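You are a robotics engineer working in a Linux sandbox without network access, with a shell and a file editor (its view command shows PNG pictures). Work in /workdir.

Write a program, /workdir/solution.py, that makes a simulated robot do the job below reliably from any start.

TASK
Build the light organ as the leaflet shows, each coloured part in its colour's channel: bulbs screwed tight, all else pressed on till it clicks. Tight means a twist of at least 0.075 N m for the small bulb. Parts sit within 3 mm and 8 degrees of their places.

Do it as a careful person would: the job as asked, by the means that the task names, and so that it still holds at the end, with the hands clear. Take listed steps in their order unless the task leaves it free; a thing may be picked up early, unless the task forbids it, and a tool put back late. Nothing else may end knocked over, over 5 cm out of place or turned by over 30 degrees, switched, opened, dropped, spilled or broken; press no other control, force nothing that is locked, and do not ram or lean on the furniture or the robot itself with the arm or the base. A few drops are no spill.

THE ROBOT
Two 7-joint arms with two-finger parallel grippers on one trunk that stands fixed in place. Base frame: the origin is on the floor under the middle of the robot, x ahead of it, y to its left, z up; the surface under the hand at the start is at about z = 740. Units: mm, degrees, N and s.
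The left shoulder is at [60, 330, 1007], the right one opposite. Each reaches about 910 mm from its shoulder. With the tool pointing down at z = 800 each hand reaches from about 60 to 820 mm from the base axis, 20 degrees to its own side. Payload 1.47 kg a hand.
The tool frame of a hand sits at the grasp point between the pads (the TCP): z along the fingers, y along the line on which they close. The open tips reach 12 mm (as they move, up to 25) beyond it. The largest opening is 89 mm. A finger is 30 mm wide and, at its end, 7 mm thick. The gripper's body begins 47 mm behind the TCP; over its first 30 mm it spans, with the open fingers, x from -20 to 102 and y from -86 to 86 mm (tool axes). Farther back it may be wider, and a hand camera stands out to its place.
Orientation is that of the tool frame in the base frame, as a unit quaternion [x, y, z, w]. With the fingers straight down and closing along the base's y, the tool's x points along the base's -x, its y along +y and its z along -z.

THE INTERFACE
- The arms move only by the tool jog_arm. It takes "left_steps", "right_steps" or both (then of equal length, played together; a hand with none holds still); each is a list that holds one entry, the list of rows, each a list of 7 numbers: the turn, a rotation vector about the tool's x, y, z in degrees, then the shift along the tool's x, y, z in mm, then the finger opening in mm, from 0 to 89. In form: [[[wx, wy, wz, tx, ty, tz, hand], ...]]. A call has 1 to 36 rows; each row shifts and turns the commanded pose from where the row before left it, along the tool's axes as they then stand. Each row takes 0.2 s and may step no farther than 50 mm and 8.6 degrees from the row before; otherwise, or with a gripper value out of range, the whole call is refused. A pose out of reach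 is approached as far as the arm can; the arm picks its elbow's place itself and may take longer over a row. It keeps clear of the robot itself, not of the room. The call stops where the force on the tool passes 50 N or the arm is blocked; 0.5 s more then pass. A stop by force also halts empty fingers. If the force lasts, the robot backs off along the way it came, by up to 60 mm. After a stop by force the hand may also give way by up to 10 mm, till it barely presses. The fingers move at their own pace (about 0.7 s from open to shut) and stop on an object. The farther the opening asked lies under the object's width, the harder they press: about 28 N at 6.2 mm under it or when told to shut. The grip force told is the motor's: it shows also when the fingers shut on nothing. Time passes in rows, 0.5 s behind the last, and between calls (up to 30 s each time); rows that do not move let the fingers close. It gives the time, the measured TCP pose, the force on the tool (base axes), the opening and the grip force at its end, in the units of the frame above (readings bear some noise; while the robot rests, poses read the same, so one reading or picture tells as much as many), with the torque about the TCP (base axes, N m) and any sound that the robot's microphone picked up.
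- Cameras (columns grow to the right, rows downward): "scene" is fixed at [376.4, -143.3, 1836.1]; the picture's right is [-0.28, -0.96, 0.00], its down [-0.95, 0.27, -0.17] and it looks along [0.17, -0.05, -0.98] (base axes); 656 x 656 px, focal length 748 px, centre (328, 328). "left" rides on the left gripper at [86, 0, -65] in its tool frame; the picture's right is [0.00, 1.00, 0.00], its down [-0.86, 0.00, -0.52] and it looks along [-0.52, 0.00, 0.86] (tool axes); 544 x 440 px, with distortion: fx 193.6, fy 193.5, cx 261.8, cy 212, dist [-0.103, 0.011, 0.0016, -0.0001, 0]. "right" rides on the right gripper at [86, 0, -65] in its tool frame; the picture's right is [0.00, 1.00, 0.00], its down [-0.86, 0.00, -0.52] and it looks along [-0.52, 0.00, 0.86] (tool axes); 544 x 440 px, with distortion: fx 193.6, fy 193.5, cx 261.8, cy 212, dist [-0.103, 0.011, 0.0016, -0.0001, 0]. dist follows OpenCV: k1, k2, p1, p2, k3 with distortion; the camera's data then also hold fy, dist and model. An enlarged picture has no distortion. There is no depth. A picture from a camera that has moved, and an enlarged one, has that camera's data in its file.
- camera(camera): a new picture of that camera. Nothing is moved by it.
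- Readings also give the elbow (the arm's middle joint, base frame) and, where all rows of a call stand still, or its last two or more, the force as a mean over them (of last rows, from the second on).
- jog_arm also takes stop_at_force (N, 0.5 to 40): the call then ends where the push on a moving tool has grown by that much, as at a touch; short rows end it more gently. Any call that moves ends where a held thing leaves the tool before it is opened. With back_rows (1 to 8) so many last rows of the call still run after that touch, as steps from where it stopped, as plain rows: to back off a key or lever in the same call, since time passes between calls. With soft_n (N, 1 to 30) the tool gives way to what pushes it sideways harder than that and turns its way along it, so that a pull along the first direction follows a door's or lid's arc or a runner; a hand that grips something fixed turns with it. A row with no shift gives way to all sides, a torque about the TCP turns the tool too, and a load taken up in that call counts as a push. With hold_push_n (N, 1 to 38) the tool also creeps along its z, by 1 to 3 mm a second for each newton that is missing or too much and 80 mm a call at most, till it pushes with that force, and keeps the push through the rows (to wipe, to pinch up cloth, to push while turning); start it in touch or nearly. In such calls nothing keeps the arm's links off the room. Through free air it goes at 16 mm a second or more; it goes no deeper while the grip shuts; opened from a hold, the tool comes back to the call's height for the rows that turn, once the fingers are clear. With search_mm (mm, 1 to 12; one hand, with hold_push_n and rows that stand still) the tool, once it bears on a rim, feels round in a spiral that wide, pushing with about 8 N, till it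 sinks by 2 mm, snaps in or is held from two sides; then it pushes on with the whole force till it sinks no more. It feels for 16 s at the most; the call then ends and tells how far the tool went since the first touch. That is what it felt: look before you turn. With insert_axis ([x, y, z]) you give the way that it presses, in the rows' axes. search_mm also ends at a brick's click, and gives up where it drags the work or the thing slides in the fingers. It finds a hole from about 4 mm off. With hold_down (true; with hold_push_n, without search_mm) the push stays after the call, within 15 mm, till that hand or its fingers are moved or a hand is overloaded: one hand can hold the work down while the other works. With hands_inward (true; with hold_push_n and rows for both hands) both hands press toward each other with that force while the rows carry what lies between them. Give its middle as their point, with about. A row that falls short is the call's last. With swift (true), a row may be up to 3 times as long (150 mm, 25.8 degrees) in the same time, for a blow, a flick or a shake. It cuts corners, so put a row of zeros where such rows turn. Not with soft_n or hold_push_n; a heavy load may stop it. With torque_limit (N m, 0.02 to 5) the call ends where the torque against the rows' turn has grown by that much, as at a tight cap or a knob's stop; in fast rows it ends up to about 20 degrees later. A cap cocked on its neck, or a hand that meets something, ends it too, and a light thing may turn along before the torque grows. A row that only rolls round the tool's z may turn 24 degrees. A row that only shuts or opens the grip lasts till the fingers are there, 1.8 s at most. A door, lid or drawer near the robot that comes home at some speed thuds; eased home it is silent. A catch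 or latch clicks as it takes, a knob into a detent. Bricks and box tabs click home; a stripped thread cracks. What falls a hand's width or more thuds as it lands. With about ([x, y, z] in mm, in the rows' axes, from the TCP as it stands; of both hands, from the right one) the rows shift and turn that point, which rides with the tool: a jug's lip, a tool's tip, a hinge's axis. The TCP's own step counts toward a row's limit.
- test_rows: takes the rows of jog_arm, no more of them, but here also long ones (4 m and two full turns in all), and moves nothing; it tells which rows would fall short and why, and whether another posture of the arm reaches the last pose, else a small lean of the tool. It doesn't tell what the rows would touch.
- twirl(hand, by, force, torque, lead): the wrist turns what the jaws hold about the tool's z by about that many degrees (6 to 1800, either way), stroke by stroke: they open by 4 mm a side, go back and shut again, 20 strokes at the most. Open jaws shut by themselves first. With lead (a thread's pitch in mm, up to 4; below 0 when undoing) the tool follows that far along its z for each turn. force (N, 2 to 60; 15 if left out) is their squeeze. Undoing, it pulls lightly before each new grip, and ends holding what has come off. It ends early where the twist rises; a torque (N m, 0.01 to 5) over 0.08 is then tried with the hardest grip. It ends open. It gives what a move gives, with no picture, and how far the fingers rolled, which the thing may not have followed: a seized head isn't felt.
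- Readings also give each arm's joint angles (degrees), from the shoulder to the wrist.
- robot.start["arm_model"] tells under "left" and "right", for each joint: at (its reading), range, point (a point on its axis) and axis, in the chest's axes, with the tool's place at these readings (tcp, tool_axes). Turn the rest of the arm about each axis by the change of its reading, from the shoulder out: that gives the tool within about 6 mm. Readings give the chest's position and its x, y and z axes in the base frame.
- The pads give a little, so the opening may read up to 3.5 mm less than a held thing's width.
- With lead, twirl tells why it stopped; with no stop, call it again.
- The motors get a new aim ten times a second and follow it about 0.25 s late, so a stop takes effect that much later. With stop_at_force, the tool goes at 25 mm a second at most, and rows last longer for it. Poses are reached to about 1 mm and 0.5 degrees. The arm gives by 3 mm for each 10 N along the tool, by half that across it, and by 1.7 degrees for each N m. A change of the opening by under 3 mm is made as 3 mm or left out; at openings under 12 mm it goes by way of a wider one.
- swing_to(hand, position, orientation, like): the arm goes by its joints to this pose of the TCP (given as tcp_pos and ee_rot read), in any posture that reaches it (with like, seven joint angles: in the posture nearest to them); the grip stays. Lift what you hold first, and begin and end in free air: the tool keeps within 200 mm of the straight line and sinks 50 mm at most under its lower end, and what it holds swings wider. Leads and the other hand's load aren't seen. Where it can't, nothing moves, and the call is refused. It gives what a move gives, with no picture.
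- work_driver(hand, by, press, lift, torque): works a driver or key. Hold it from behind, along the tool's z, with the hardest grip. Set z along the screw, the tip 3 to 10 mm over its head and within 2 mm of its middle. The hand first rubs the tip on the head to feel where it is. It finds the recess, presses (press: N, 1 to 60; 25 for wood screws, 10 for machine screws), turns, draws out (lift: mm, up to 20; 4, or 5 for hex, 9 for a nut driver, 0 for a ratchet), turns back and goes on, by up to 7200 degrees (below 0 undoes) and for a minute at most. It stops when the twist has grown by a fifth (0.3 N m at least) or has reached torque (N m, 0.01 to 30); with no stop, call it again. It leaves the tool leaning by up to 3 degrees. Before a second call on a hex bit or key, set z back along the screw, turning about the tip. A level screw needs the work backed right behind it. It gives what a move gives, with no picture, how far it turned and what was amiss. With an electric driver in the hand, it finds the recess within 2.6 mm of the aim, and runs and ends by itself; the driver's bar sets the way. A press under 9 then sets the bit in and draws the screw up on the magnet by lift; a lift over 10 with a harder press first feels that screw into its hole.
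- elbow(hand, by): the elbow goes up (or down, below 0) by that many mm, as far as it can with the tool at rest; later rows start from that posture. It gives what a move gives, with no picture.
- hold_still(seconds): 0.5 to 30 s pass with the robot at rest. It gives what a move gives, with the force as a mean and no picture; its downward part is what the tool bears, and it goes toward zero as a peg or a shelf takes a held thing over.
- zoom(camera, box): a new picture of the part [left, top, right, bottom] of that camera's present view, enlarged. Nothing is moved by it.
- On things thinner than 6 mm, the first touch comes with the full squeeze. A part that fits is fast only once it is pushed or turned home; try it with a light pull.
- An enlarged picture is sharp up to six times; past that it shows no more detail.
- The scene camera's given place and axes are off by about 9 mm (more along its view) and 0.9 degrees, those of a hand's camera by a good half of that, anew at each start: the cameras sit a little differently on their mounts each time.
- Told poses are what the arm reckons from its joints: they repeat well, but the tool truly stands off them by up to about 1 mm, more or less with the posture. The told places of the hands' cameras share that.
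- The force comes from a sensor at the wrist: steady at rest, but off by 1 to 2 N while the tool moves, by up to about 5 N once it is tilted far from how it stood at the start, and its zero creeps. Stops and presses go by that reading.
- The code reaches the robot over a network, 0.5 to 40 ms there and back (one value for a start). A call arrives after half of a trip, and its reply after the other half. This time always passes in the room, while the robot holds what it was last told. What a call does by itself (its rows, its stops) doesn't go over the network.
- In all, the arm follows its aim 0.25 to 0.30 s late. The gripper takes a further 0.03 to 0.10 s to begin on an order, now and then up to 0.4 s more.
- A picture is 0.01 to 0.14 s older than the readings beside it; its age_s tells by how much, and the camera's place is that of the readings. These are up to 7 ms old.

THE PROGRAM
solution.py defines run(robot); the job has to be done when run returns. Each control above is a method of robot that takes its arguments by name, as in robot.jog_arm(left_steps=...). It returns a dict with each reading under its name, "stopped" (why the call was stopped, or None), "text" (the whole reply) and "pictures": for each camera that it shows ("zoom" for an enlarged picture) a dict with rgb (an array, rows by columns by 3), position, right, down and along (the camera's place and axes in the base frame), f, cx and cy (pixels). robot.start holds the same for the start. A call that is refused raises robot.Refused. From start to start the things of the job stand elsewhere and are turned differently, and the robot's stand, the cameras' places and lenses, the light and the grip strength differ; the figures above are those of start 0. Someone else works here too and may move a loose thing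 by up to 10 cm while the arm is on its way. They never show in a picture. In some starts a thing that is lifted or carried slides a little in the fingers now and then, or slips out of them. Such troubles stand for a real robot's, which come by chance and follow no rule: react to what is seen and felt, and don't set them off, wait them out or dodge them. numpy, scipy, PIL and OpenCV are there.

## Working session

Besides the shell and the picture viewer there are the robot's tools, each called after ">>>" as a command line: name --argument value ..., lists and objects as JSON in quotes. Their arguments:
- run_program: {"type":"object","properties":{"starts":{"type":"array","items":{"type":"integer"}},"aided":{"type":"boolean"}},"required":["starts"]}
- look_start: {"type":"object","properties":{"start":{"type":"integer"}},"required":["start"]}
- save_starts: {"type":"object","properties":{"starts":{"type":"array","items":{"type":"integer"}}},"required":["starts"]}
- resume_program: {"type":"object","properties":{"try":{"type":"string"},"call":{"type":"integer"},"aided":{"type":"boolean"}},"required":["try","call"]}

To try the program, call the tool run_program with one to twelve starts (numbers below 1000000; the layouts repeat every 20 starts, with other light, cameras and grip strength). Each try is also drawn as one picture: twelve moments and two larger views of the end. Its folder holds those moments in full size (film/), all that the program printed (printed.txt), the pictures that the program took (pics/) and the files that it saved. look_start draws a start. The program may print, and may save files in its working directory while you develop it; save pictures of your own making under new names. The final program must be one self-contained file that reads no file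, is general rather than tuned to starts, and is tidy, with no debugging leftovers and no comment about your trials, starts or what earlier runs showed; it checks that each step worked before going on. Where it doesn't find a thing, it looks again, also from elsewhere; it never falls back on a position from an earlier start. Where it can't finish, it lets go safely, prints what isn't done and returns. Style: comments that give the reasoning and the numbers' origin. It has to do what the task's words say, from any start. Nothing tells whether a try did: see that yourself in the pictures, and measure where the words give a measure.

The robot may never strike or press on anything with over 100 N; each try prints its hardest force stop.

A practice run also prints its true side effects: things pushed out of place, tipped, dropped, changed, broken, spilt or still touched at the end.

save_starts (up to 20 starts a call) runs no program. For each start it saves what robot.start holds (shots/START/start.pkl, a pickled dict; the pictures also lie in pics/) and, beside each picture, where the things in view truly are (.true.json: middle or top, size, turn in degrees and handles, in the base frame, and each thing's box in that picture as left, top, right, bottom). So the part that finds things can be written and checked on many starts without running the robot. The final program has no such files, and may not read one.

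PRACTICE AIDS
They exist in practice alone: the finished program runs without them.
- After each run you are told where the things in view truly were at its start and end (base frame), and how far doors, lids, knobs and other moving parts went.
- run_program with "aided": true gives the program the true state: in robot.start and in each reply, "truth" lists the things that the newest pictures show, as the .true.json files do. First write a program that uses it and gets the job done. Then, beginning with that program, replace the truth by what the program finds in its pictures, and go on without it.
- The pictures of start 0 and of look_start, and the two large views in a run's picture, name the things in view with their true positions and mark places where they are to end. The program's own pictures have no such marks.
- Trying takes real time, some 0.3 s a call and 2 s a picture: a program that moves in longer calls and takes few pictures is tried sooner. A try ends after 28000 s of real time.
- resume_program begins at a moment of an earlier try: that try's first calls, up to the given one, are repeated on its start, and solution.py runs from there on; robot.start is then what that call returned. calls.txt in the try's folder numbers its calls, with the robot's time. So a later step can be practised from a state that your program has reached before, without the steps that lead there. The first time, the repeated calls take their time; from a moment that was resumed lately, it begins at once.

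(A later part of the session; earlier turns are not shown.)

```bash
cd /workdir && cat src/10_geometry.py src/20_arms.py src/30_views.py
```

```text
from functools import lru_cache
from itertools import product

import cv2
import numpy as np
from scipy.optimize import least_squares
from scipy.spatial.transform import Rotation

# --------------------------------------------------------------------------
# Geometry. A pose is a 4 x 4 matrix; lengths are mm and angles degrees.
# --------------------------------------------------------------------------

EX, EY, EZ = np.eye(3)
TABLE = 740.0  # height of the bench, from the robot's description


def rot(vector):
    return Rotation.from_rotvec(vector, degrees=True).as_matrix()


def rotvec(matrix):
    return Rotation.from_matrix(matrix).as_rotvec(degrees=True)


def pose(place=(0, 0, 0), turn=None):
    out = np.eye(4)
    out[:3, 3] = place
    if turn is not None:
        out[:3, :3] = turn
    return out


def nudge(six):
    """A small pose from a shift and a rotation vector."""
    return pose(six[:3], rot(six[3:6]))


def inv(t):
    return pose(-t[:3, :3].T @ t[:3, 3], t[:3, :3].T)


def apply(t, points):
    return np.asarray(points, float) @ t[:3, :3].T + t[:3, 3]


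def shifted(t, by):
    """The pose moved along the base's axes."""
    return pose(t[:3, 3] + by, t[:3, :3])


def backed(t, by):
    """A tool pose drawn back along its fingers."""
    return shifted(t, -by * t[:3, 2])


def at_height(t, z):
    return shifted(t, (z - t[2, 3]) * EZ)


def unit(v):
    return np.asarray(v, float) / np.linalg.norm(v)


def wrap(angle):
    return (angle + 180.0) % 360.0 - 180.0


def heading(v):
    return np.degrees(np.arctan2(v[1], v[0]))


def level(angle):
    return np.array([np.cos(np.radians(angle)), np.sin(np.radians(angle)), 0.0])


def angle_between(a, b):
    return np.degrees(np.arccos(np.clip(unit(a) @ unit(b), -1, 1)))


def turn_onto(a, b):
    """The shortest rotation that takes direction a to direction b."""
    axis = np.cross(a, b)
    if np.linalg.norm(axis) < 1e-9:
        return np.eye(3)
    return rot(unit(axis) * angle_between(a, b))


def tool_turn(yaw, pitch=0.0, roll=0.0):
    """Fingers down with the camera towards yaw; pitch lifts the camera's side."""
    return rot(yaw * EZ) @ np.diag([1.0, -1.0, -1.0]) @ rot(roll * EX) @ rot(pitch * EY)


def yaw_and_lean(turn):
    """Splits a tool's orientation into a yaw and the lean that follows it."""
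    lean = turn_onto(-EZ, turn[:, 2])
    return heading(lean.T @ turn[:, 0]), rotvec(lean)


def box_corners(size, centre=(0, 0, 0)):
    signs = np.array([[x, y, z] for x in (-1, 1) for y in (-1, 1) for z in (-1, 1)])
    return signs * np.asarray(size) / 2 + centre


def revolved(profile, sides=24):
    """Points of a body of revolution about z, from its (z, radius) profile."""
    return np.array([r * level(a) + z * EZ for z, r in profile for a in np.arange(sides) * 360 / sides])


class Setback(Exception):
    """A step did not work; the caller looks again and tries anew."""


# --------------------------------------------------------------------------
# The arms
# --------------------------------------------------------------------------

CAMERA_AT = np.array([86.0, 0.0, -65.0])  # hand camera in the tool frame
CAMERA_ALONG = unit([-0.5175, 0.0, 0.8557])
FINGER_HALF = 15.0  # half the width of a finger
WIDE = 89.0
ROW_MM, ROW_DEG, MAX_ROWS = 45.0, 8.3, 36  # just inside the limits of jog_arm

# Force per mm that the aim lies beyond a touch (outwards, sideways, up), as felt
# on the bench. Aiming straight down also pushes outwards, which jams a card.
STIFFNESS = np.array([[2.2, 0.0, -1.25], [0.0, 1.9, 0.0], [-1.25, 0.0, 3.2]])


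def tip_reach(gap):
    """How far the tips stand beyond the TCP; felt on the bench at each opening."""
    return float(np.interp(gap, [0, 15, 30, 50, 70, 89], [24.3, 25.0, 24.8, 22.6, 18.7, 12.3]))


class Arm:
    """One arm: its kinematics, its readings and the pose it was last told."""

    def __init__(self, robot, name):
        self.robot, self.name = robot, name
        model = robot.start["arm_model"][name]
        chest = np.array(robot.start["chest position"])
        self.zero = np.array(model["at"])
        self.range = np.array(model["range"])
        self.points = np.array(model["point"]) + chest
        self.axes = np.array([unit(a) for a in model["axis"]])
        self.tool = pose(model["tcp"] + chest, rot(rotvec(np.array(model["tool_axes"]).T)))
        self.shoulder = self.points[0]
        self.hand = -1 if name == "left" else 1  # the left arm is the mirror image
        self.clicked = False  # whether a click was heard since this was last cleared
        self.load = None  # the part in the fingers, in the tool frame
        self.rest = None  # how the tool is turned when the load can be set down
        self.read(robot.start)
        self.tare()
        self.told, self.opening = self.pose, min(WIDE, self.gap)

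    def read(self, reply):
        key = self.name + "_"
        self.pose = pose(reply[key + "tcp_pos"], Rotation.from_quat(reply[key + "ee_rot"]).as_matrix())
        self.gap = reply[key + "finger_gap"]
        self.squeeze = reply[key + "grip_force"]
        self.force = np.array(reply[key + "wrist_force"])
        self.torque = np.array(reply[key + "ft_torque"])
        self.joints = np.array(reply[key + "joint angles"])
        self.clicked |= any(word in str(reply.get("heard")) for word in ("snap", "click"))
        return reply

    def forward(self, joints):
        """The tool's pose, and a point on each joint's axis with that axis."""
        turns = rot(self.axes * (joints - self.zero)[:, None])
        t, points, axes = np.eye(4), [], []
        for point, axis, turn in zip(self.points, self.axes, turns):
            points.append(apply(t, point))
            axes.append(t[:3, :3] @ axis)
            t = t @ pose(point - turn @ point, turn)
        return t @ self.tool, np.array(points), np.array(axes)

    def azimuth(self, t):
        return heading(backed(t, 250)[:3, 3] - self.shoulder)  # the wrist is 250 mm back

    def roll(self, t):
        """Yaw of the hand against the arm's plane; the last joint follows it."""
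        return wrap(yaw_and_lean(t[:3, :3])[0] - self.azimuth(t))

    def posture(self, t):
        """Joint angles for this pose with the elbow up, or None where there are none."""
        if np.linalg.norm(backed(t, 247)[:3, 3] - self.shoulder) > 730:
            return None
        q = np.array([self.hand * self.azimuth(t), 10, 0, 100, 0, 70, -self.hand * self.roll(t)])
        free = [0, 1, 3, 4, 5, 6]
        low, high = self.range[:, 0] + 5, self.range[:, 1] - 5
        low[3] = 38  # the elbow is straight at 23 degrees; stay clear of that
        for _ in range(30):
            tool, points, axes = self.forward(q)
            error = np.r_[(t[:3, 3] - tool[:3, 3]) / 300, np.radians(rotvec(t[:3, :3] @ tool[:3, :3].T))]
            if np.linalg.norm(error) < 3e-3:
                return q
            jac = np.vstack([np.cross(axes, tool[:3, 3] - points).T / 300, axes.T])[:, free]
            step = np.degrees(jac.T @ np.linalg.solve(jac @ jac.T + 2e-4 * np.eye(6), error))
            q[free] += step * min(1.0, 25 / abs(step).max())
            q = np.clip(q, low, high)
        return None

    def line(self, start, end, mm=ROW_MM, deg=ROW_DEG, roll=None):
        """Poses along a straight line. Given the wrist's present roll, the hand
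        yaws the way round that keeps the last joint inside its range."""
        yaw0, lean0 = yaw_and_lean(start[:3, :3])
        yaw1, lean1 = yaw_and_lean(end[:3, :3])
        swing = wrap(yaw1 - yaw0)
        if roll is not None:
            wanted = self.roll(end) - roll + wrap(self.azimuth(end) - self.azimuth(start))
            swing = wanted + wrap(swing - wanted)
        way = end[:3, 3] - start[:3, 3]
        turn = np.hypot(swing, 1.2 * np.linalg.norm(lean1 - lean0))
        n = max(1, int(np.ceil(max(np.linalg.norm(way) / mm, turn / deg))))
        while True:
            poses = [pose(start[:3, 3] + s * way, rot(lean0 + s * (lean1 - lean0)) @ tool_turn(yaw0 + s * swing))
                     for s in np.arange(n + 1) / n]
            if all(np.linalg.norm(rotvec(a[:3, :3].T @ b[:3, :3])) <= ROW_DEG + 0.2
                   for a, b in zip(poses, poses[1:])):
                return poses[1:]
            n += 1

    def route(self, *stops):
        """Poses through several stops, minding the range of the last joint."""
        guess = -self.hand * self.joints[6]
        roll = guess + wrap(self.roll(self.told) - guess)
        poses = [self.told]
        for stop in stops:
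            if np.allclose(stop[:3, :3], poses[-1][:3, :3], atol=0.05) and \
                    np.linalg.norm(stop[:2, 3] - poses[-1][:2, 3]) < 60:
                poses += self.line(poses[-1], stop)
            else:
                poses += self.line(poses[-1], stop, roll=roll)
                roll = self.roll(stop)
        return poses[1:]

    def rows(self, poses):
        rows, last = [], self.told
        for t in poses:
            step = inv(last) @ t
            rows.append([*map(float, rotvec(step[:3, :3])), *map(float, step[:3, 3]), float(self.opening)])
            last = t
        return rows

    def jog(self, poses, **options):
        """Plays the poses as rows and returns the reply of the last call."""
        for i in range(0, len(poses), MAX_ROWS):
            chunk = poses[i:i + MAX_ROWS]
            reply = self.read(self.robot.jog_arm(**{self.name + "_steps": [self.rows(chunk)]}, **options))
            self.told = chunk[-1]
            if reply["stopped"] or "hold_push_n" in options:
                self.told = self.pose  # the robot's own aim is now where the tool is
                break
        return reply

    def miss(self, goal):
        """How far the tool is from the goal; a degree counts as two millimetres."""
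        off = inv(goal) @ self.pose
        return max(np.linalg.norm(off[:3, 3]), 2 * np.linalg.norm(rotvec(off[:3, :3])))

    def move(self, *stops, opening=None, within=1.5):
        """Moves through free air and comes to rest. Rows are steps from the robot's
        own aim, so errors add up; what the readings show to be left is made up for."""
        if opening is not None:
            self.opening = float(np.clip(opening, 0, WIDE))
        for _ in range(4):
            reply = self.jog(self.route(*stops) + [stops[-1]] * 2)
            if reply["stopped"] or self.miss(stops[-1]) < within:
                break
            self.told, stops = self.pose, stops[-1:]
        if reply["stopped"] or self.miss(stops[-1]) > 3:
            raise Setback(f"the {self.name} arm fell short by {self.miss(stops[-1]):.0f} mm: {reply['stopped']}")

    def retreat(self, by):
        """Draws away from a touch. While pushing, the robot's aim is not where the
        tool is, so afterwards the aim is taken from the readings."""
        self.jog(self.line(self.told, shifted(self.told, by), 15) + [shifted(self.told, by)] * 2)
        self.told = self.pose

    def feel(self, end, force, mm=5.0):
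        """Moves till the tool is pushed with that force; tells whether it was."""
        return bool(self.jog(self.line(self.told, end, mm), stop_at_force=force)["stopped"])

    def tare(self):
        self.free_force, self.free_torque = self.force, self.torque

    def bear(self, force):
        """One step towards pushing straight down with that force and no other."""
        outwards = rot(self.azimuth(self.pose) * EZ)
        missing = force * EZ - (self.force - self.free_force)
        step = -outwards @ np.linalg.solve(STIFFNESS, outwards.T @ missing)
        return self.jog([shifted(self.told, step)] * 3)

    def push(self, force, floor):
        """Presses harder and harder, up to that force, till something clicks or the
        TCP is down at the floor. Tells the force that it got to."""
        for _ in range(16):
            now = (self.force - self.free_force)[2]
            if self.clicked or now > force - 1.2 or self.pose[2, 3] < floor:
                break
            self.bear(min(force, max(now, 0) + 7))
        return (self.force - self.free_force)[2]

    def ease(self):
        """Takes the strain out of the arm, so that nothing springs when the fingers open."""
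        for _ in range(3):
            if np.linalg.norm(self.force - self.free_force - EZ) < 1.5:
                break
            self.bear(1)

    def pressure_point(self, z):
        """Where on the level plane at z the push on the tool acts."""
        force, torque = self.force - self.free_force, 1000 * (self.torque - self.free_torque)
        down = (z - self.pose[2, 3]) * EZ
        return self.pose[:3, 3] + down + np.cross(EZ, torque - np.cross(down, force)) / max(force[2], 1.0)

    def fingers(self, opening):
        self.opening = float(np.clip(opening, 0, WIDE))
        return self.jog([self.told] * 3)

    def twirl(self, **options):
        reply = self.read(self.robot.twirl(hand=self.name, **options))
        self.told, self.opening = self.pose, self.gap
        return reply

    def swing(self, t):
        """Goes by the joints, which also brings the elbow back up."""
        like = self.posture(t)
        if like is None:
            raise Setback(f"the {self.name} arm has no posture for that pose")
        try:
            reply = self.read(self.robot.swing_to(
                hand=self.name, position=t[:3, 3].tolist(), like=like.tolist(),
                orientation=Rotation.from_matrix(t[:3, :3]).as_quat().tolist()))
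        except self.robot.Refused as why:
            raise Setback(f"the {self.name} arm cannot swing there: {why}") from why
        self.told = self.pose if reply["stopped"] else t


def viewing_pose(target, turn, distance):
    """The tool pose whose camera has the target straight ahead at that distance."""
    return pose(target - turn @ (CAMERA_AT + distance * CAMERA_ALONG), turn)


# --------------------------------------------------------------------------
# Pictures
# --------------------------------------------------------------------------

BENCH_RGB = np.array([78.0, 105.0, 126.0])  # the bench's blue, the white balance of every picture


def camera_frame(picture):
    axes = np.column_stack([picture["right"], picture["down"], picture["along"]])
    return pose(picture["position"], rot(rotvec(axes)))


def bench_colour(rgb):
    """Median colour of the pixels of the bench's hue, or None if there are few."""
    hsv = cv2.cvtColor(rgb[::3, ::3].copy(), cv2.COLOR_RGB2HSV_FULL).astype(float)
    bench = (abs(hsv[..., 0] * 360 / 256 - 204) < 12) & (abs(hsv[..., 1] - 100) < 45) & (hsv[..., 2] > 45)
    return np.median(rgb[::3, ::3][bench], axis=0) if bench.mean() > 0.15 else None


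class View:
    """An enlarged picture (these have no distortion) and the place of its camera."""

    def __init__(self, picture, camera, tool=None):
        self.camera, self.tool = camera, tool
        self.told = camera_frame(picture)
        self.f, self.middle = picture["f"], np.array([picture["cx"], picture["cy"]]) - 0.5
        self.size = np.array(picture["rgb"].shape[1::-1])
        bench = bench_colour(picture["rgb"])
        gain = camera.gain if bench is None else BENCH_RGB / bench
        self.rgb = picture["rgb"].astype(np.float32) * gain.astype(np.float32)
        self.smooth = cv2.GaussianBlur(self.rgb, (0, 0), 0.8)  # with less grain

    def blank(self, mask):
        """Paints these pixels in the bench's colour."""
        self.rgb[mask] = self.smooth[mask] = BENCH_RGB

    @property
    def frame(self):
        return self.told @ self.camera.error

    def project(self, points, frame=None):
        frame = self.frame if frame is None else frame
        v = (points - frame[:3, 3]) @ frame[:3, :3]
        return self.middle + self.f * v[..., :2] / np.maximum(v[..., 2:], 1.0)

    def on_plane(self, pixels, z):
        """Where the pixels' rays meet the level plane at that height."""
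        frame, flat = self.frame, (np.asarray(pixels, float) - self.middle) / self.f
        rays = np.concatenate([flat, np.ones_like(flat[..., :1])], -1) @ frame[:3, :3].T
        return frame[:3, 3] + rays * (z - frame[2, 3]) / rays[..., 2:]

    def mm_per_pixel(self, points):
        return np.linalg.norm(points - self.frame[:3, 3], axis=-1) / self.f

    def cover(self, points, margin):
        """The pixels that a convex thing covers, grown by so many mm."""
        image = np.zeros(self.rgb.shape[:2], np.uint8)
        hull = cv2.convexHull(np.round(self.project(points)).astype(np.int32))
        cv2.fillConvexPoly(image, hull, 1)
        cv2.polylines(image, [hull], True, 1, int(2 * margin / self.mm_per_pixel(points[0])) + 1)
        return image.astype(bool)

    def shows(self, pixels, margin=1):
        return ((pixels >= margin) & (pixels <= self.size - 1 - margin)).all(-1)


def sample(image, pixels):
    pixels = pixels.astype(np.float32)
    return cv2.remap(image, pixels[..., 0], pixels[..., 1], cv2.INTER_LINEAR, borderMode=cv2.BORDER_REPLICATE)


def inside(pixels, others, margin):
    """Which pixels lie in the convex hull of the others, grown by the margin."""
    hull = cv2.convexHull(others.astype(np.float32))[:, 0]
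    edges = np.roll(hull, -1, 0) - hull
    normals = edges[:, ::-1] * [1, -1] / np.linalg.norm(edges, axis=1, keepdims=True)
    return (pixels @ normals.T - (hull * normals).sum(1)).max(1) < margin


class Camera:
    """The scene camera, or the camera on an arm, with the error of its told place."""

    def __init__(self, robot, name, arm=None):
        self.robot, self.name, self.arm = robot, name, arm
        picture = robot.start["pictures"][name]
        self.lens = {key: picture[key] for key in ("f", "cx", "cy")}
        self.dist = np.array(picture.get("dist", np.zeros(5)), float)
        self.size = np.array(picture["rgb"].shape[1::-1])
        self.mount = camera_frame(picture) if arm is None else inv(arm.pose) @ camera_frame(picture)
        self.error = np.eye(4)
        bench = bench_colour(picture["rgb"])
        self.gain = np.ones(3) if bench is None else BENCH_RGB / bench

    def pixels(self, points):
        """Where the points fall in the plain, distorted picture."""
        frame = (self.mount if self.arm is None else self.arm.pose @ self.mount) @ self.error
        v = apply(inv(frame), points)
        flat = np.clip(v[:, :2] / np.maximum(v[:, 2:], 1.0), -1.6, 1.6)
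        r2 = (flat ** 2).sum(1, keepdims=True)
        return [self.lens["cx"], self.lens["cy"]] + self.lens["f"] * flat * (1 + r2 * (self.dist[0] + r2 * self.dist[1]))

    def look(self, centre, radius):
        """An enlarged picture of the ball of that radius round the centre."""
        spokes = np.vstack([np.eye(3), -np.eye(3), box_corners([2 / np.sqrt(3)] * 3)])
        pixels = self.pixels(np.asarray(centre) + radius * spokes)
        half = np.maximum((pixels.max(0) - pixels.min(0)).max() / 2, self.size[0] / 12)  # sharp up to six times
        half = np.minimum(half, self.size / 2)
        middle = np.clip((pixels.max(0) + pixels.min(0)) / 2, half, self.size - half)
        return self.zoom([*(middle - half), *(middle + half)])

    def zoom(self, box):
        reply = self.robot.zoom(camera=self.name, box=[float(b) for b in box])
        picture = reply["pictures"]["zoom"]
        # The camera's place is told with more digits than the tool's.
        tool = None if self.arm is None else camera_frame(picture) @ inv(self.mount)
        return View(picture, self, tool)


class Grid:
    """A level raster over the bench: rows run along x and columns along y."""

    def __init__(self, low, high, step):
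        self.low, self.step = np.array(low, float), step
        self.shape = tuple(np.ceil((np.array(high) - self.low) / step).astype(int))

    def cells(self, points):
        """(column, row) of points, as OpenCV takes them."""
        return ((np.asarray(points)[..., :2] - self.low) / self.step)[..., ::-1]

    def place(self, cell):
        return self.low + np.asarray(cell, float)[..., ::-1] * self.step

    def cover(self, points, margin=0):
        """The cells under the convex hull of the points, grown by the margin."""
        image = np.zeros(self.shape, np.uint8)
        hull = cv2.convexHull(np.round(self.cells(points)).astype(np.int32))
        cv2.fillConvexPoly(image, hull, 1)
        if margin:
            cv2.polylines(image, [hull], True, 1, int(2 * margin / self.step))
        return image.astype(bool)

    def lookup(self, image, points):
        column, row = np.moveaxis(np.round(self.cells(points)).astype(int), -1, 0)
        return image[np.clip(row, 0, self.shape[0] - 1), np.clip(column, 0, self.shape[1] - 1)]

    def warp(self, view, image, z):
        """An image of the view's size, laid flat on the plane at z."""
        cells = np.array([[0, 0], [1, 0], [0, 1]])
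        a, b, c = apply(inv(view.frame), np.column_stack([self.place(cells), np.full(3, z)]))
        lens = np.array([[view.f, 0, view.middle[0]], [0, view.f, view.middle[1]], [0, 0, 1]])
        return cv2.warpPerspective(image, lens @ np.column_stack([b - a, c - a, a]), self.shape[::-1],
                                   flags=cv2.INTER_LINEAR | cv2.WARP_INVERSE_MAP)

    def mosaic(self, views, z):
        """The views laid flat on the plane at z, and which view each cell is from (-1: none)."""
        rgb = np.zeros(self.shape + (3,), np.float32) + BENCH_RGB.astype(np.float32)
        best, source = np.zeros(self.shape, np.float32), np.full(self.shape, -1)
        for k, view in enumerate(views):
            u, v = (np.minimum(np.arange(n), np.arange(n)[::-1]).astype(np.float32) for n in view.size)
            inside = self.warp(view, np.minimum.outer(v, u) - 1, z)  # pixels from the picture's border
            better = inside > best
            blur = max(0.3, 0.4 * self.step / view.mm_per_pixel(view.on_plane(view.size / 2, z)))
            np.copyto(rgb, self.warp(view, cv2.GaussianBlur(view.rgb, (0, 0), blur), z), where=better[..., None])
            best[better], source[better] = inside[better], k
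        return rgb, source
```

```bash
cd /workdir && cat src/40_board.py src/50_parts.py
```

```text
# --------------------------------------------------------------------------
# The light organ's base. Its frame lies in the middle of the board's top,
# with x from the red to the blue channel and y towards the lamp sockets.
# All of its measures are taken from enlarged pictures.
# --------------------------------------------------------------------------

COLOURS = ("red", "yellow", "blue")
PITCH = 72.0  # from channel to channel
BOARD_TOP = 22.0  # over the bench
BOARD_SIZE = (224.0, 164.0)
LINE_X, LINE_Y, LINE_WIDTH = 32.84, 74.9, 2.4  # the printed outline of a channel
BAND_Y, BAND_WIDTH = -72.9, 7.4  # the broad band with the channel's name

# What stands on the board in each channel, as convex point sets: relay frame,
# fader, fuse holder, card slot, and the lamp socket with its foot.
FITTINGS = [points + k * PITCH * EX for k in (-1, 0, 1) for points in (
    box_corners((24, 20, 6), (-16, -56, 3)), box_corners((10, 28, 12), (19, -54, 6)),
    box_corners((42, 15, 14), (0, -24, 7)), box_corners((52, 11, 13), (0, 5, 6.5)),
    revolved([(0, 12), (20, 12)]) + 48 * EY, revolved([(0, 23), (5, 23)]) + 48 * EY)]


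def outline_marks():
    """Points on the printed outlines: place, normal, width of the line, channel."""
    marks = []
    for k in range(3):
        x = (k - 1) * PITCH
        marks += [(x + side * LINE_X, y, 0, 1, 0, 0, LINE_WIDTH, k) for side in (-1, 1) for y in range(-64, 70, 4)]
        marks += [(x + u, LINE_Y, 0, 0, 1, 0, LINE_WIDTH, k) for u in range(-28, 29, 3)]
        marks += [(x + side * u, BAND_Y, 0, 0, 1, 0, BAND_WIDTH, k) for side in (-1, 1) for u in range(17, 30, 2)]
    marks = np.array(marks, float)
    return marks[:, :3], marks[:, 3:6], marks[:, 6], marks[:, 7].astype(int)


MARKS, MARK_NORMALS, MARK_WIDTHS, MARK_CHANNELS = outline_marks()


def inks(rgb):
    """How red, yellow and blue each pixel is; glare adds white and leaves these alone."""
    r, g, b = np.moveaxis(rgb, -1, 0)
    return np.stack([r - 1.5 * g + 0.5 * b, np.minimum(r, g) - b, b - 1.5 * g + 0.5 * r], -1)


def board_pose(x):
    return pose(x[:3], rot(x[3] * EZ))


def spot_board(views, low, high):
    """Rough pose of the base, by matching its three outlines at every turn."""
    grid = Grid(np.array(low) - 140, np.array(high) + 140, 2.5)
    ink = np.clip(inks(grid.mosaic(views, TABLE + BOARD_TOP)[0]), 0, 60)
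    ink = np.clip(ink - cv2.medianBlur(ink, 5), 0, None)  # thin lines only, not the coloured parts
    ink = cv2.GaussianBlur(ink, (0, 0), 1.0)
    stamp_grid, best = Grid((-140, -140), (141, 141), grid.step), (0.0, None)
    for yaw in range(0, 360, 3):
        stamp = np.zeros(stamp_grid.shape + (3,), np.float32)
        column, row = np.round(stamp_grid.cells(MARKS @ rot(yaw * EZ).T)).astype(int).T
        stamp[row, column, MARK_CHANNELS] = 1.0 / len(MARKS)
        _, score, _, corner = cv2.minMaxLoc(cv2.matchTemplate(ink, stamp, cv2.TM_CCORR))
        if score > best[0]:
            best = (score, board_pose([*(grid.place(corner) + 140), TABLE + BOARD_TOP, yaw]))
    return best[1]


def marks_in_sight(view, board, solids):
    """Which marks the view shows with both edges of their line clear of the solids."""
    clear = np.ones(len(MARKS), bool)
    for side in (-1, 1):
        pixels = view.project(apply(board, MARKS + side * (MARK_WIDTHS[:, None] / 2 + 0.7) * MARK_NORMALS))
        clear &= view.shows(pixels, 4)
        for points in solids:
            clear &= ~inside(pixels, view.project(points), 0)
    return clear


def trace_outlines(view, board, reach, frame=None, solids=()):
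    """Finds each mark's line within reach of where it is expected. Gives the
    marks that were found, their pixels, and the lines' normals in mm per pixel."""
    step = max(0.2, reach / 25)
    across = np.arange(-reach - 6, reach + 6.01, step)
    pixels = view.project(apply(board, MARKS[:, None] + across[:, None] * MARK_NORMALS[:, None]), frame)
    profile = sample(inks(view.rgb), pixels)[np.arange(len(MARKS)), :, MARK_CHANNELS]
    slope = np.gradient(cv2.GaussianBlur(profile, (0, 1), 0.5 / step), axis=1) / step
    found, offsets = [], []
    for i in np.flatnonzero(marks_in_sight(view, board, [apply(board, s) for s in FITTINGS] + list(solids))):
        half = int(round(MARK_WIDTHS[i] / 2 / step))
        rise, fall = np.roll(slope[i], half), -np.roll(slope[i], -half)
        score = np.sqrt(np.clip(rise, 0, None) * np.clip(fall, 0, None)) * (abs(across) <= reach)
        j = score.argmax()
        if score[j] > 7 and score[j - 1] > 0 and score[j + 1] > 0:
            found.append(i)
            offsets.append(across[j] + step * peak_offset(*score[j - 1:j + 2]))
    found = np.array(found, int)
    points = MARKS[found] + np.array(offsets)[:, None] * MARK_NORMALS[found]
    pixels = view.project(apply(board, points), frame)
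    along = view.project(apply(board, points + np.cross(MARK_NORMALS[found], EZ)), frame) - pixels
    normals = along[:, ::-1] * [1, -1] / np.linalg.norm(along, axis=1, keepdims=True)
    return found, pixels, normals * view.mm_per_pixel(apply(board, points))[:, None]


def peak_offset(before, at, after):
    """The top of the parabola through three samples, counted from the middle one."""
    return 0.5 * (before - after) / np.minimum(before - 2 * at + after, -1e-9)


def outline_errors(view, board, trace, frame=None):
    found, pixels, normals = trace
    return ((view.project(apply(board, MARKS[found]), frame) - pixels) * normals).sum(1)


def robust(errors, scale):
    """Errors reshaped so that least squares gives far-off ones little weight."""
    return np.sign(errors) * np.sqrt(np.log1p((errors / scale) ** 2))


def fit_board(view, board, reaches=(6.0, 2.5, 1.2), solids=(), rise=0.3):
    """The base's pose from one view, and the share of its marks in sight that
    agree with it: the lesser of those for the lines along and across it. rise
    is how far the base may seem to be above or below its height."""
    x = np.r_[board[:3, 3], heading(board[:3, 0])]
    height = x[2]
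    for reach in reaches:
        trace = trace_outlines(view, board_pose(x), reach, solids=solids)
        if len(trace[0]) < 25:
            return board, 0.0
        x = least_squares(lambda x: np.r_[robust(outline_errors(view, board_pose(x), trace), reach / 6),
                                          (x[2] - height) / rise], x).x
    board = board_pose(x)
    in_sight = MARK_NORMALS[marks_in_sight(view, board, [apply(board, s) for s in FITTINGS] + list(solids))]
    agree = MARK_NORMALS[trace[0][abs(outline_errors(view, board, trace)) < 0.5]]
    return board, (agree.sum(0) / np.maximum(in_sight.sum(0), 8))[:2].min()


def fit_camera(view, board, reaches=(8.0, 3.0, 1.2)):
    """The error of the camera's place that makes one view agree with the base's pose."""
    spread = np.array([6, 6, 9, 0.6, 0.6, 0.6])  # as told for the scene camera
    x = np.r_[view.camera.error[:3, 3], rotvec(view.camera.error[:3, :3])]
    for reach in reaches:
        trace = trace_outlines(view, board, reach, view.told @ nudge(x))
        x = least_squares(lambda x: np.r_[robust(outline_errors(view, board, trace, view.told @ nudge(x)), reach / 8),
                                          x / spread], x).x
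    return nudge(x), trace


def calibrate(views, boards):
    """Finds the errors of the hand cameras' places and the base's true pose from
    views of the base from all sides. boards holds the base as each view shows it.

    Every view may also be off by the arm's own reckoning (up to 1 mm), so each
    gets a small pose of its own in the fit."""
    cameras = list({view.camera.name: view.camera for view in views}.values())
    traces = [trace_outlines(view, board, 2.5) for view, board in zip(views, boards)]
    owner = [cameras.index(view.camera) for view in views]
    first = 4 + 6 * len(cameras)
    spread = np.r_[[1e3, 1e3, 0.1, 1e3], np.tile([4, 4, 4, 0.5, 0.5, 0.5], len(cameras)),
                   np.tile([0.35, 0.35, 0.35, 0.06, 0.06, 0.06], len(views))]
    prior = np.zeros(len(spread))
    prior[:4] = *boards[0][:2, 3], TABLE + BOARD_TOP, heading(boards[0][:3, 0])

    def frame(x, k):
        return views[k].told @ nudge(x[4 + 6 * owner[k]:]) @ nudge(x[first + 6 * k:])

    def errors(x, scale):
        return np.concatenate([robust(outline_errors(view, board_pose(x), trace, frame(x, k)), scale)
                               for k, (view, trace) in enumerate(zip(views, traces))] + [(x - prior) / spread])

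    x = prior
    for scale in (5.0, 0.6, 0.2):
        x = least_squares(errors, x, args=(scale,), x_scale=np.minimum(spread, 2), max_nfev=15).x
        if scale < 1:
            traces = [trace_outlines(view, board_pose(x), 1.2, frame(x, k)) for k, view in enumerate(views)]
    for k, camera in enumerate(cameras):
        camera.error = nudge(x[4 + 6 * k:])
    return board_pose(x)


# --------------------------------------------------------------------------
# The loose parts. Each has its frame in its middle, turned as the board's
# frame is once it is fitted. Their measures are taken from enlarged pictures.
# --------------------------------------------------------------------------

class Kind:
    """A kind of part: convex pieces with their tones (None for the channel's
    colour), the ways it can rest (a turn and the height of its middle), and the
    least and most area that its first piece covers in a picture of the bench."""

    def __init__(self, name, pieces, rests, area, symmetry=360):
        self.name, self.pieces, self.rests, self.area, self.symmetry = name, pieces, rests, area, symmetry
        self.points = np.vstack([points for points, _ in pieces])
        self.size = np.ptp(self.points, axis=0)
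        self.radius = np.linalg.norm(self.points, axis=1).max()

    def mask(self, rgb, colour):
        """The pixels of the first piece's tone."""
        name = self.pieces[0][1] or colour
        return tone(rgb, "white" if name == "grey" else name) > 0.4


UPRIGHT, LYING, ON_END = np.eye(3), rot(90 * EX), rot(90 * EY)
FUSE = Kind("fuse", [(revolved([(a, 5.1), (b, 5.1)]) @ ON_END, name)
                     for a, b, name in ((-10, 10, "white"), (10, 19, "grey"), (-19, -10, "grey"))],
            [(UPRIGHT, 5.1)], (70, 520), 180)
RELAY = Kind("relay", [(box_corners((19, 15.5, 20)), "green")],
             [(LYING, 7.75), (UPRIGHT, 10), (ON_END, 9.5)], (150, 1000), 180)
CAP = Kind("fader cap", [(box_corners((14, 20, 15)), None)],
           [(UPRIGHT, 7.5), (ON_END, 7), (LYING, 10)], (90, 800), 180)
BULB = Kind("bulb", [(revolved([(27, 3), (26.3, 6), (22.5, 11.3), (16, 13), (6, 13), (1, 12.5), (-8, 6.8)]), "grey"),
                     (revolved([(-8, 6.5), (-24, 6.5), (-26, 3)]), "grey")],
            [(LYING, 13), (UPRIGHT, 26.5)], (350, 1600))
CARD = Kind("filter card", [(box_corners((44, 12, 10), (0, 0, 16)), None),
                            (box_corners((44, 1.6, 32), (0, 0, -5)), "green")], [(rot(84 * EX), 4.9)], (150, 1400))
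DOME = Kind("dome", [(revolved([(-33.5, 25), (19.2, 25), (26.5, 23.3), (32.2, 17), (33.5, 8)], 32), None)],
            [(LYING, 25), (UPRIGHT, 33.5)], (1000, 6000))


class Part:
    """A part with its pose, and the share of its outline that the pictures bore out."""

    def __init__(self, kind, colour, place, score=0.0):
        self.kind, self.colour, self.pose, self.score = kind, colour, place, score
        self.top_known = kind not in (RELAY, CAP)  # the outline of a box does not tell its top
        self.lodged = False  # whether it lies on or against something

    def __str__(self):
        return f"{self.colour} {self.kind.name}" if self.colour else self.kind.name

    @property
    def centre(self):
        return self.pose[:3, 3]

    @property
    def points(self):
        return apply(self.pose, self.kind.points)

    def at(self, place, score=0.0):
        part = Part(self.kind, self.colour, place, score)
        part.top_known = self.top_known
        return part


def ramp(x, low, high):
    return np.clip((x - low) / (high - low), 0, 1)


def tone(rgb, name):
    """How surely (0 to 1) each pixel is of that tone. The limits lie between the
    parts' colours, in glare or shade, and those of the bench, its tape and the racks."""
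    r, g, b = np.moveaxis(rgb / (rgb.mean(-1, keepdims=True) + 10), -1, 0)
    if name == "red":
        return ramp(r - 1.5 * g + 0.5 * b, 0.15, 0.45)
    if name == "yellow":
        return ramp(np.minimum(r, g) - b, 0.25, 0.6)
    if name == "blue":
        return ramp(b - 1.5 * g + 0.5 * r, 0.12, 0.28) * ramp(b - r, 0.0, 0.2)
    if name == "green":
        return ramp(g - np.maximum(r, b), 0.0, 0.12)
    grey = ramp(r - b, -0.3, -0.12) * ramp(r - b, 0.18, 0.13) * ramp(abs(g - (r + b) / 2), 0.14, 0.07)
    return grey if name == "grey" else grey * ramp(rgb.mean(-1), 70, 120)


def outline(view, points, spacing):
    """Points along the outline of a convex piece: places, pixels and outward normals."""
    pixels = view.project(points)
    ring = cv2.convexHull(pixels.astype(np.float32), returnPoints=False)[:, 0]
    ring = np.r_[ring, ring[0]]
    edges = np.diff(pixels[ring], axis=0)
    ends = np.r_[0, np.cumsum(np.linalg.norm(edges, axis=1))]
    count = max(12, int(ends[-1] * view.mm_per_pixel(points[0]) / spacing))
    at = np.interp((np.arange(count) + 0.5) * ends[-1] / count, ends, np.arange(len(ring)))
    k, share = at.astype(int), (at % 1)[:, None]
    places = points[ring[k]] * (1 - share) + points[ring[k + 1]] * share
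    normals = edges[k, ::-1] * [1, -1] / np.linalg.norm(edges[k], axis=1, keepdims=True)
    return places, view.project(places), normals


def edge_offsets(view, part, reach, hidden=None):
    """Looks across the part's outline for the edges of its tones. For each point
    in sight: its place, the direction across the outline, how far out the edge
    is, and how clear it is."""
    found, frame = [], view.frame
    scale = view.mm_per_pixel(part.centre)
    step = max(reach / 8, 0.7 * scale)
    across = np.arange(-12, 13) * step
    pieces = [(apply(part.pose, points), name or part.colour) for points, name in part.kind.pieces]
    for k, (points, name) in enumerate(pieces):
        places, pixels, normals = outline(view, points, np.clip(reach / 2, 1.0, part.kind.radius / 8))
        keep = view.shows(pixels, 3)
        for j, (other, other_name) in enumerate(pieces):
            if j < k or (j > k and other_name == name):
                keep &= ~inside(pixels, view.project(other), 1.0 / scale)
        if hidden is not None:
            keep &= ~hidden(view, places)
        if not keep.any():
            continue
        places, pixels, normals = places[keep], pixels[keep], normals[keep]
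        profile = tone(sample(view.smooth, pixels[:, None] + across[:, None] / scale * normals[:, None]), name)
        fall = cv2.filter2D(profile, -1, np.array([[0.2, 0.35, 0.45, 0, -0.45, -0.35, -0.2]]))
        j = 3 + (fall * np.exp(-0.3 * (across / reach) ** 2) * (abs(across) <= reach + step))[:, 3:-3].argmax(1)
        near = [fall[np.arange(len(j)), j + i] for i in (-1, 0, 1)]
        offset = across[j] + step * np.clip(peak_offset(*near), -1, 1)
        depth = -((pixels - view.middle) * normals).sum(1, keepdims=True) / view.f
        found.append(np.column_stack([places, np.hstack([normals, depth]) @ frame[:3, :3].T, offset, near[1]]))
    return np.vstack(found) if found else np.zeros((0, 8))


RESTING = (50, 50, 0.02, 0.02, 0.02, 50)  # a part on the bench may only slide and turn about z
FREE = (10, 10, 4, 8, 8, 50)  # one that lies on something may tilt as well


def fit_part(views, part, reaches, spread=RESTING, axes=UPRIGHT, hidden=None):
    """The part moved till its outline lies on the edges in the views. spread says
    how far it may be off along and about the axes. Blur makes a part look a
    little larger, so the outline may grow as well."""
    x, start = np.zeros(7), part.pose
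    prior = np.diag(1 / np.r_[spread, 0.25] ** 2)
    for reach in reaches:
        edges = np.vstack([edge_offsets(view, part, reach, hidden) for view in views])
        if len(edges) < 10:
            return part.at(part.pose)
        lever = np.radians(np.cross(edges[:, :3] - part.centre, edges[:, 3:6]))
        jac = np.column_stack([edges[:, 3:6] @ axes, lever @ axes, np.ones(len(edges))])
        offsets, step = edges[:, 6] - x[6], np.zeros(7)
        for scale in (reach, reach / 2, reach / 4, reach / 6):
            weight = ramp(edges[:, 7], 0.15, 0.6) / (1 + ((offsets - jac @ step) / scale) ** 2) / 0.5 ** 2
            step = np.linalg.solve(jac.T * weight @ jac + prior, jac.T * weight @ offsets - prior @ x)
        x += step
        agree = np.exp(-((offsets - jac @ step) / 0.8) ** 2) * ramp(edges[:, 7], 0.15, 0.5)
        part = part.at(pose(start[:3, 3] + axes @ x[:3], rot(axes @ x[3:6]) @ start[:3, :3]), agree.mean())
    return part


def best_fit(views, kind, colour, place, spread):
    """The best fit over all ways of resting and all turns. place gives the middle
    of the part's first piece from the height that this has in a way of resting."""
    fits, piece = [], kind.pieces[0][0]
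    for (rest, height), yaw in product(kind.rests, range(0, kind.symmetry, 30)):
        turn = rot(yaw * EZ) @ rest
        offset = turn @ (piece.min(0) + piece.max(0)) / 2
        guess = Part(kind, colour, pose(place(TABLE + height + offset[2]) - offset, turn))
        fits.append(fit_part(views, guess, (kind.radius / 3, kind.radius / 5), spread))
    fits.sort(key=lambda part: -part.score)
    return max((fit_part(views, part, (4, 3, 2, 1.5), spread) for part in fits[:4]), key=lambda part: part.score)


def find_at(view, kind, colour, pixel):
    """A part on the bench whose first piece is seen round that pixel."""
    return best_fit([view], kind, colour, lambda z: view.on_plane(pixel, z), RESTING)


def face_marks(view, part):
    """For each face of a box that the view shows well: its normal, and how much
    lighter than the rest its lightest tenth is. Only the top has white print."""
    marks, steps = [], np.linspace(-0.38, 0.38, 40)
    for k in range(3):
        normal, u, v = (np.roll(part.pose[:3, :3] * part.kind.size, -k, axis=1)).T
        for side in (-1, 1):
            middle = part.centre + side * normal / 2
            pixels = view.project(middle + steps[:, None, None] * u + steps[:, None] * v)
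            if angle_between(side * normal, view.frame[:3, 3] - middle) < 74 and view.shows(pixels).all():
                rgb = sample(view.smooth, pixels)
                low, high = np.percentile(rgb.min(-1), [40, 96])
                marks.append((unit(side * normal), (high - low) / (rgb.mean() + 15)))
    return marks


def with_top(view, part, top):
    """The box relabelled so that its top faces that way."""
    fits = []
    for axis in part.pose[:3, :3].T:
        if abs(axis @ top) < 0.5:
            turn = np.column_stack([axis, np.cross(top, axis), top])
            height = abs(turn[2]) @ part.kind.size / 2
            place = view.on_plane(view.project(part.centre), TABLE + height)
            fits.append(fit_part([view], part.at(pose(place, turn)), (4, 3, 2, 1.5)))
    best = max(fits, key=lambda fit: fit.score)
    best.top_known = True
    return best
```

```bash
cd /workdir && cat src/60_bench.py src/70_grips.py
```

```text
# --------------------------------------------------------------------------
# What lies where on the bench
# --------------------------------------------------------------------------

BENCH = Grid((180, -880), (1040, 330), 1.0)  # all that either arm can reach
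RACK_HEIGHT = 26.0  # the tallest rack; also taken for anything unknown


def disc(diameter):
    return cv2.getStructuringElement(cv2.MORPH_ELLIPSE, (diameter, diameter))


def opened(mask, diameter):
    return cv2.morphologyEx(mask.astype(np.uint8), cv2.MORPH_OPEN, disc(diameter)).astype(bool)


def closed(mask, diameter):
    return cv2.morphologyEx(mask.astype(np.uint8), cv2.MORPH_CLOSE, disc(diameter)).astype(bool)


def tidied(mask):
    """Closing bridges a cap's stripe; opening drops specks and the tape's edges."""
    return opened(closed(opened(mask, 3), 4), 5)


def blobs(mask):
    """The area and the middle cell of each connected patch."""
    _, _, stats, middles = cv2.connectedComponentsWithStats(mask.astype(np.uint8))
    return zip(stats[1:, cv2.CC_STAT_AREA], middles[1:])


def large_white(rgb):
    """The cells that show the leaflet or an arm: white patches far larger than a bulb."""
    mask = np.zeros(rgb.shape[:2], np.uint8)
    white = opened(tone(rgb, "grey") > 0.5, 7).astype(np.uint8)
    for contour in cv2.findContours(white, cv2.RETR_EXTERNAL, cv2.CHAIN_APPROX_SIMPLE)[0]:
        if cv2.contourArea(contour) > 4000:
            cv2.drawContours(mask, [contour], -1, 1, -1)
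    return mask.astype(bool)


def shadow(grid, view, points, z, margin=0):
    """The cells that a convex thing covers in a view laid flat on the plane at z."""
    return grid.cover(view.on_plane(view.project(points), z), margin)


def brass(rgb, cell):
    """Whether a yellow patch is brass, which is 1.3 times as red as the bench is light; a cap is twice."""
    patch, around = (cv2.getRectSubPix(rgb, (size, size), tuple(cell)) for size in (15, 61))
    return np.percentile(patch[..., 0], 75) < 1.55 * np.median(around.mean(-1))


def find_parts(views, grid, solids, wanted):
    """The parts on the bench that the views show, best first. solids are convex
    things known to stand there; wanted lists pairs of a kind and a colour."""
    z = TABLE + 10
    rgb, source = grid.mosaic(views, z)
    taken = np.zeros(grid.shape, bool)
    for k, view in enumerate(views):
        for points in solids:
            taken |= shadow(grid, view, points, z) & (source == k)
    rgb[taken] = BENCH_RGB
    rgb[large_white(rgb)] = BENCH_RGB
    fits = []
    for kind, colour in wanted:
        for area, cell in blobs(tidied(kind.mask(rgb, colour))):
            if kind.area[0] < area * grid.step ** 2 < kind.area[1] \
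                    and not (kind is CAP and colour == "yellow" and brass(rgb, cell)):
                point = np.r_[grid.place(cell), z]
                view = views[grid.lookup(source, point)]
                fits.append(find_at(view, kind, colour, view.project(point)))
    parts = []  # a small model may fit a piece of a large part, so size counts too
    for part in sorted(fits, key=lambda part: -part.score ** 2 * part.kind.radius):
        if part.score > 0.35 and not any(overlap(part, other) for other in parts):
            parts.append(part)
    return sorted(parts, key=lambda part: -part.score)


def find_lodged(views, grid, kind, colour):
    """A part that lies on or against something, or None. Laid flat on the plane
    at the part's height, views from different sides show it in the same place."""
    masks, best = [kind.mask(view.smooth, colour).astype(np.float32) for view in views], (0, None)
    for z in TABLE + np.arange(4, 90, 3):
        for area, cell in blobs(tidied(np.min([grid.warp(view, mask, z) for view, mask in zip(views, masks)], 0) > 0.5)):
            if max(best[0], kind.area[0] / 2) < area < kind.area[1]:
                best = (area, np.r_[grid.place(cell), z])
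    if best[1] is None:
        return None
    part = best_fit(views, kind, colour, lambda z: best[1], FREE)
    part.lodged = True
    return part


def overlap(a, b):
    """Whether the middle of one of the parts lies within the other's footprint."""
    return any(inside(p.centre[None, :2], q.points[:, :2], 0)[0] for p, q in ((a, b), (b, a)))


def fixtures(views, solids):
    """Heights over the bench of all that the views show besides the solids: the
    racks, the leaflet and the neighbour's things."""
    standing = np.ones(BENCH.shape, bool)
    for z in (TABLE + 12, TABLE):  # what stands upright covers its footprint on both planes
        rgb, source = BENCH.mosaic(views, z)
        warmth = (rgb[..., 0] - rgb[..., 2]) / (rgb.mean(-1) + 10)  # bench -0.42, tape 0.2, wood 0.5
        tape = (abs(warmth - 0.2) < 0.06) & (rgb.mean(-1) > 110)
        standing &= (warmth > -0.2) & ~tape | (tone(rgb, "green") + tone(rgb, "blue") > 0.5)
        for points in solids:
            standing &= ~shadow(BENCH, views[0], points, z, 3)
    heights = closed(opened(standing, 5), 9) * np.float32(RACK_HEIGHT)
    white = closed(large_white(np.where(standing[..., None], rgb, BENCH_RGB.astype(np.float32))), 15)
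    return np.maximum(heights, leaflets(white))


def leaflets(white):
    """Heights of the leaflets at the far side. Each rises at 60 degrees from the
    edge of its white patch that faces the robot, as only that edge is on the bench."""
    heights = np.zeros(BENCH.shape, np.float32)
    places = BENCH.place(np.dstack(np.indices(BENCH.shape)[::-1]))
    patches = (white & (places[..., 0] > 700)).astype(np.uint8)
    for contour in cv2.findContours(patches, cv2.RETR_EXTERNAL, cv2.CHAIN_APPROX_SIMPLE)[0]:
        corners = BENCH.place(cv2.approxPolyDP(cv2.convexHull(contour), 4, True)[:, 0])
        for a, b in zip(corners, np.roll(corners, -1, 0)):
            length = np.linalg.norm(b - a)
            if length > 20 and a[1] - b[1] < -0.85 * length:
                along = unit(b - a)
                span, back = (places - a) @ along, (places - a) @ [along[1], -along[0]]
                np.maximum(heights, np.minimum(1.8 * back, 320), out=heights, where=abs(span - length / 2) < length / 2 + 6)
    return heights


# --------------------------------------------------------------------------
# Grips
# --------------------------------------------------------------------------

def gripper_boxes(gap):
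    """The gripper as boxes in the tool frame: from its description and from pictures of it."""
    tip, half = tip_reach(gap), gap / 2
    boxes = [((-20, -52, -77), (37, 52, -47)), ((20, -20, -85), (102, 20, -47)), ((-60, -52, -250), (40, 52, -77))]
    for inner, outer, top, end in ((half, half + 7, tip - 12, tip), (half, half + 13, tip - 55, tip - 12),
                                   (half, 55 + 0.35 * gap, -77, tip - 55)):
        boxes += [((-FINGER_HALF, inner, top), (FINGER_HALF, outer, end)),
                  ((-FINGER_HALF, -outer, top), (FINGER_HALF, -inner, end))]
    return np.array(boxes, float)


@lru_cache(maxsize=200)
def gripper_points(gap):
    """Points on the gripper's surface, closest together at the fingertips."""
    points = []
    for low, high in gripper_boxes(gap):
        spacing = 3.5 if high[2] > -30 else 10.0
        axes = [np.linspace(a, b, int((b - a) / spacing) + 2) for a, b in zip(low, high)]
        cloud = np.stack(np.meshgrid(*axes), -1).reshape(-1, 3)
        points.append(cloud[((cloud == low) | (cloud == high)).any(1)])
    return np.vstack(points)


def behind_fingers(tool, gap):
    """A test for places that lie in front of or behind the fingers in a view."""
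    boxes, into = gripper_boxes(gap)[3:] + np.array([[-1.0], [1.0]]), inv(tool)

    def hidden(view, places):
        eye, ends = apply(into, view.frame[:3, 3]), apply(into, places)
        rays = ends - eye + 1e-9
        bounds = (boxes[:, :, None] - eye) / rays
        enter, leave = bounds.min(1).max(-1), bounds.max(1).min(-1)
        return ((enter < leave) & (leave > 0)).any(0)

    return hidden


def clash(tool, gap, heights):
    """How many of the gripper's points would be in the bench, or less than 2 mm over a thing."""
    points = apply(tool, gripper_points(round(gap)))
    tops = BENCH.lookup(heights, points)
    return int((points[:, 2] < TABLE + np.where(tops > 0, tops + 2, 0)).sum())


def extent(part, direction):
    along = (part.points - part.centre) @ direction
    return along.min(), along.max()


class Grip:
    """A tool pose at a part, the width between the pads there, and the opening to come in with."""

    def __init__(self, tool, width, play=5.0):
        self.tool, self.width, self.opening = tool, width, min(WIDE, width + 2 * play)
        self.skew = 0.0  # by how much the closing fingers will turn the part
        self.exact = True  # whether the part has to be held just so

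    def holds(self, gap):
        """Whether the fingers have closed on the part; the pads give by up to 3.5 mm."""
        return (self.width - 3.5 if self.exact else 4) < gap < self.width + 3

    def resembles(self, other):
        off = inv(self.tool) @ other.tool
        return np.linalg.norm(off[:3, 3]) < 6 and abs(off[1, 1]) > 0.95 and off[2, 2] > 0.95


def grip_from_above(point, yaw, pitch, width, tips, play=5.0):
    """A grip whose pads have the point in their middle, with their lowest
    corners so many mm over the bench."""
    turn, lean = tool_turn(yaw, pitch), np.radians(max(abs(pitch), 0.1))
    side = -1.0 if pitch >= 0 else 1.0  # of the corner that is lowest
    height = max(point[2] - TABLE - tips, 1.0)
    near = -height * np.tan(lean)  # the pad's ends at the point's height, from that corner
    far = min(height / np.tan(lean), near + 2 * FINGER_HALF / np.cos(lean))
    corner = np.r_[point[:2], TABLE + tips] + side * level(yaw) * (near + far) / 2
    return Grip(pose(corner - turn @ [side * FINGER_HALF, 0, tip_reach(width)], turn), width, play)


def any_grips(part):
    """All ways of taking a part from above, the plainest first, each with its
    awkwardness. To keep clear of things or within reach, the hand may lean,
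    open less wide, take the part by one end, or come in askew and let the
    fingers square it up."""
    ways = []
    for k in np.flatnonzero(abs(part.pose[2, :3]) < 0.7):
        axis = unit(part.pose[:3, k] * [1, 1, 0])
        low, high = extent(part, axis)
        width = np.ptp(extent(part, np.cross(EZ, axis)))
        # A card's contact edge is thinner than the gap under the fingertips.
        thin_edge = part.kind is CARD and k != 2
        ends = [high] if part.kind is CARD and k == 2 else [low, high]
        places = [(0, 0, 0.0)] + [(0, skew, abs(skew) / 8) for skew in (-35, -20, 20, 35)] \
            + [(end + np.sign(end) * beyond, 0, cost) for end in ends for beyond, cost in ((-6, 1.0), (7, 2.5))]
        for (shift, skew, cost), back, pitch, play in product(
                places, (0, 180), (0, 10, -10, 20, -20, 30, -30, 40, 50), (5.0, 2.5)):
            if low <= shift <= high or pitch == 0:
                ways.append((cost + abs(pitch) / 20 + width / 40 + (5 - play) / 2 + 6 * thin_edge,
                             shift * axis, heading(axis) + skew + back, skew, pitch, play))
    tips = max(part.points[:, 2].min() + 1.5, part.centre[2] - 12, TABLE + 1.5) - TABLE
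    for cost, shift, yaw, skew, pitch, play in sorted(ways, key=lambda way: way[0]):
        across = level(yaw + 90)
        low, high = extent(part, across)
        if high - low + 2 * play <= WIDE:
            grip = grip_from_above(part.centre + shift + across * (low + high) / 2, yaw, pitch, high - low, tips, play)
            grip.skew, grip.exact = skew, False
            yield cost, grip


# How far down from a part's top the right hand's tips reach. A fuse is held by
# its ends, just over its axis, since fingers at its sides would land on the clips.
DEPTHS = {FUSE: 4.6, RELAY: 9.5, CAP: 8.5, BULB: 27.0, CARD: 12.0, DOME: 30.0}

# The left hand's grip on a lying part: where the middle of the fingers is along
# the part's axis, and how high their tips are over the bench. Fingers that
# cross need 2 mm between them; a card or a dome is wide enough for both pairs.
LOW_GRIPS = {RELAY: (-16.5, 1.5), CAP: (-16.0, 1.5), BULB: (-24.5, 4.0), CARD: (6.0, 1.5), DOME: (-8.0, 13.0)}


def upside_down(part):
    return part.top_known and part.pose[2, 2] < -0.9


def top_grips(part):
    """The right hand's grips on a part that stands as it is to be fitted."""
    sides = [(1, 0)] if part.kind is FUSE else [(0, 1), (1, 0)]
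    tips = part.points[:, 2].max() - TABLE - DEPTHS[part.kind]
    return [grip_from_above(part.centre, heading(sign * part.pose[:3, along]), 0, part.kind.size[across], tips)
            for along, across in sides for sign in (1, -1)]


def low_grips(part):
    """The left hand's grip on a lying part. It leaves the top end free, and has
    the camera on the side of the foot, out of the right hand's way."""
    top, (middle, tips) = part.pose[:3, 2], LOW_GRIPS[part.kind]
    width = 13.0 if part.kind is BULB else np.ptp(extent(part, unit(np.cross(EZ, top))))
    return [grip_from_above(part.centre + middle * top, heading(-top), 0, width, tips)]
```

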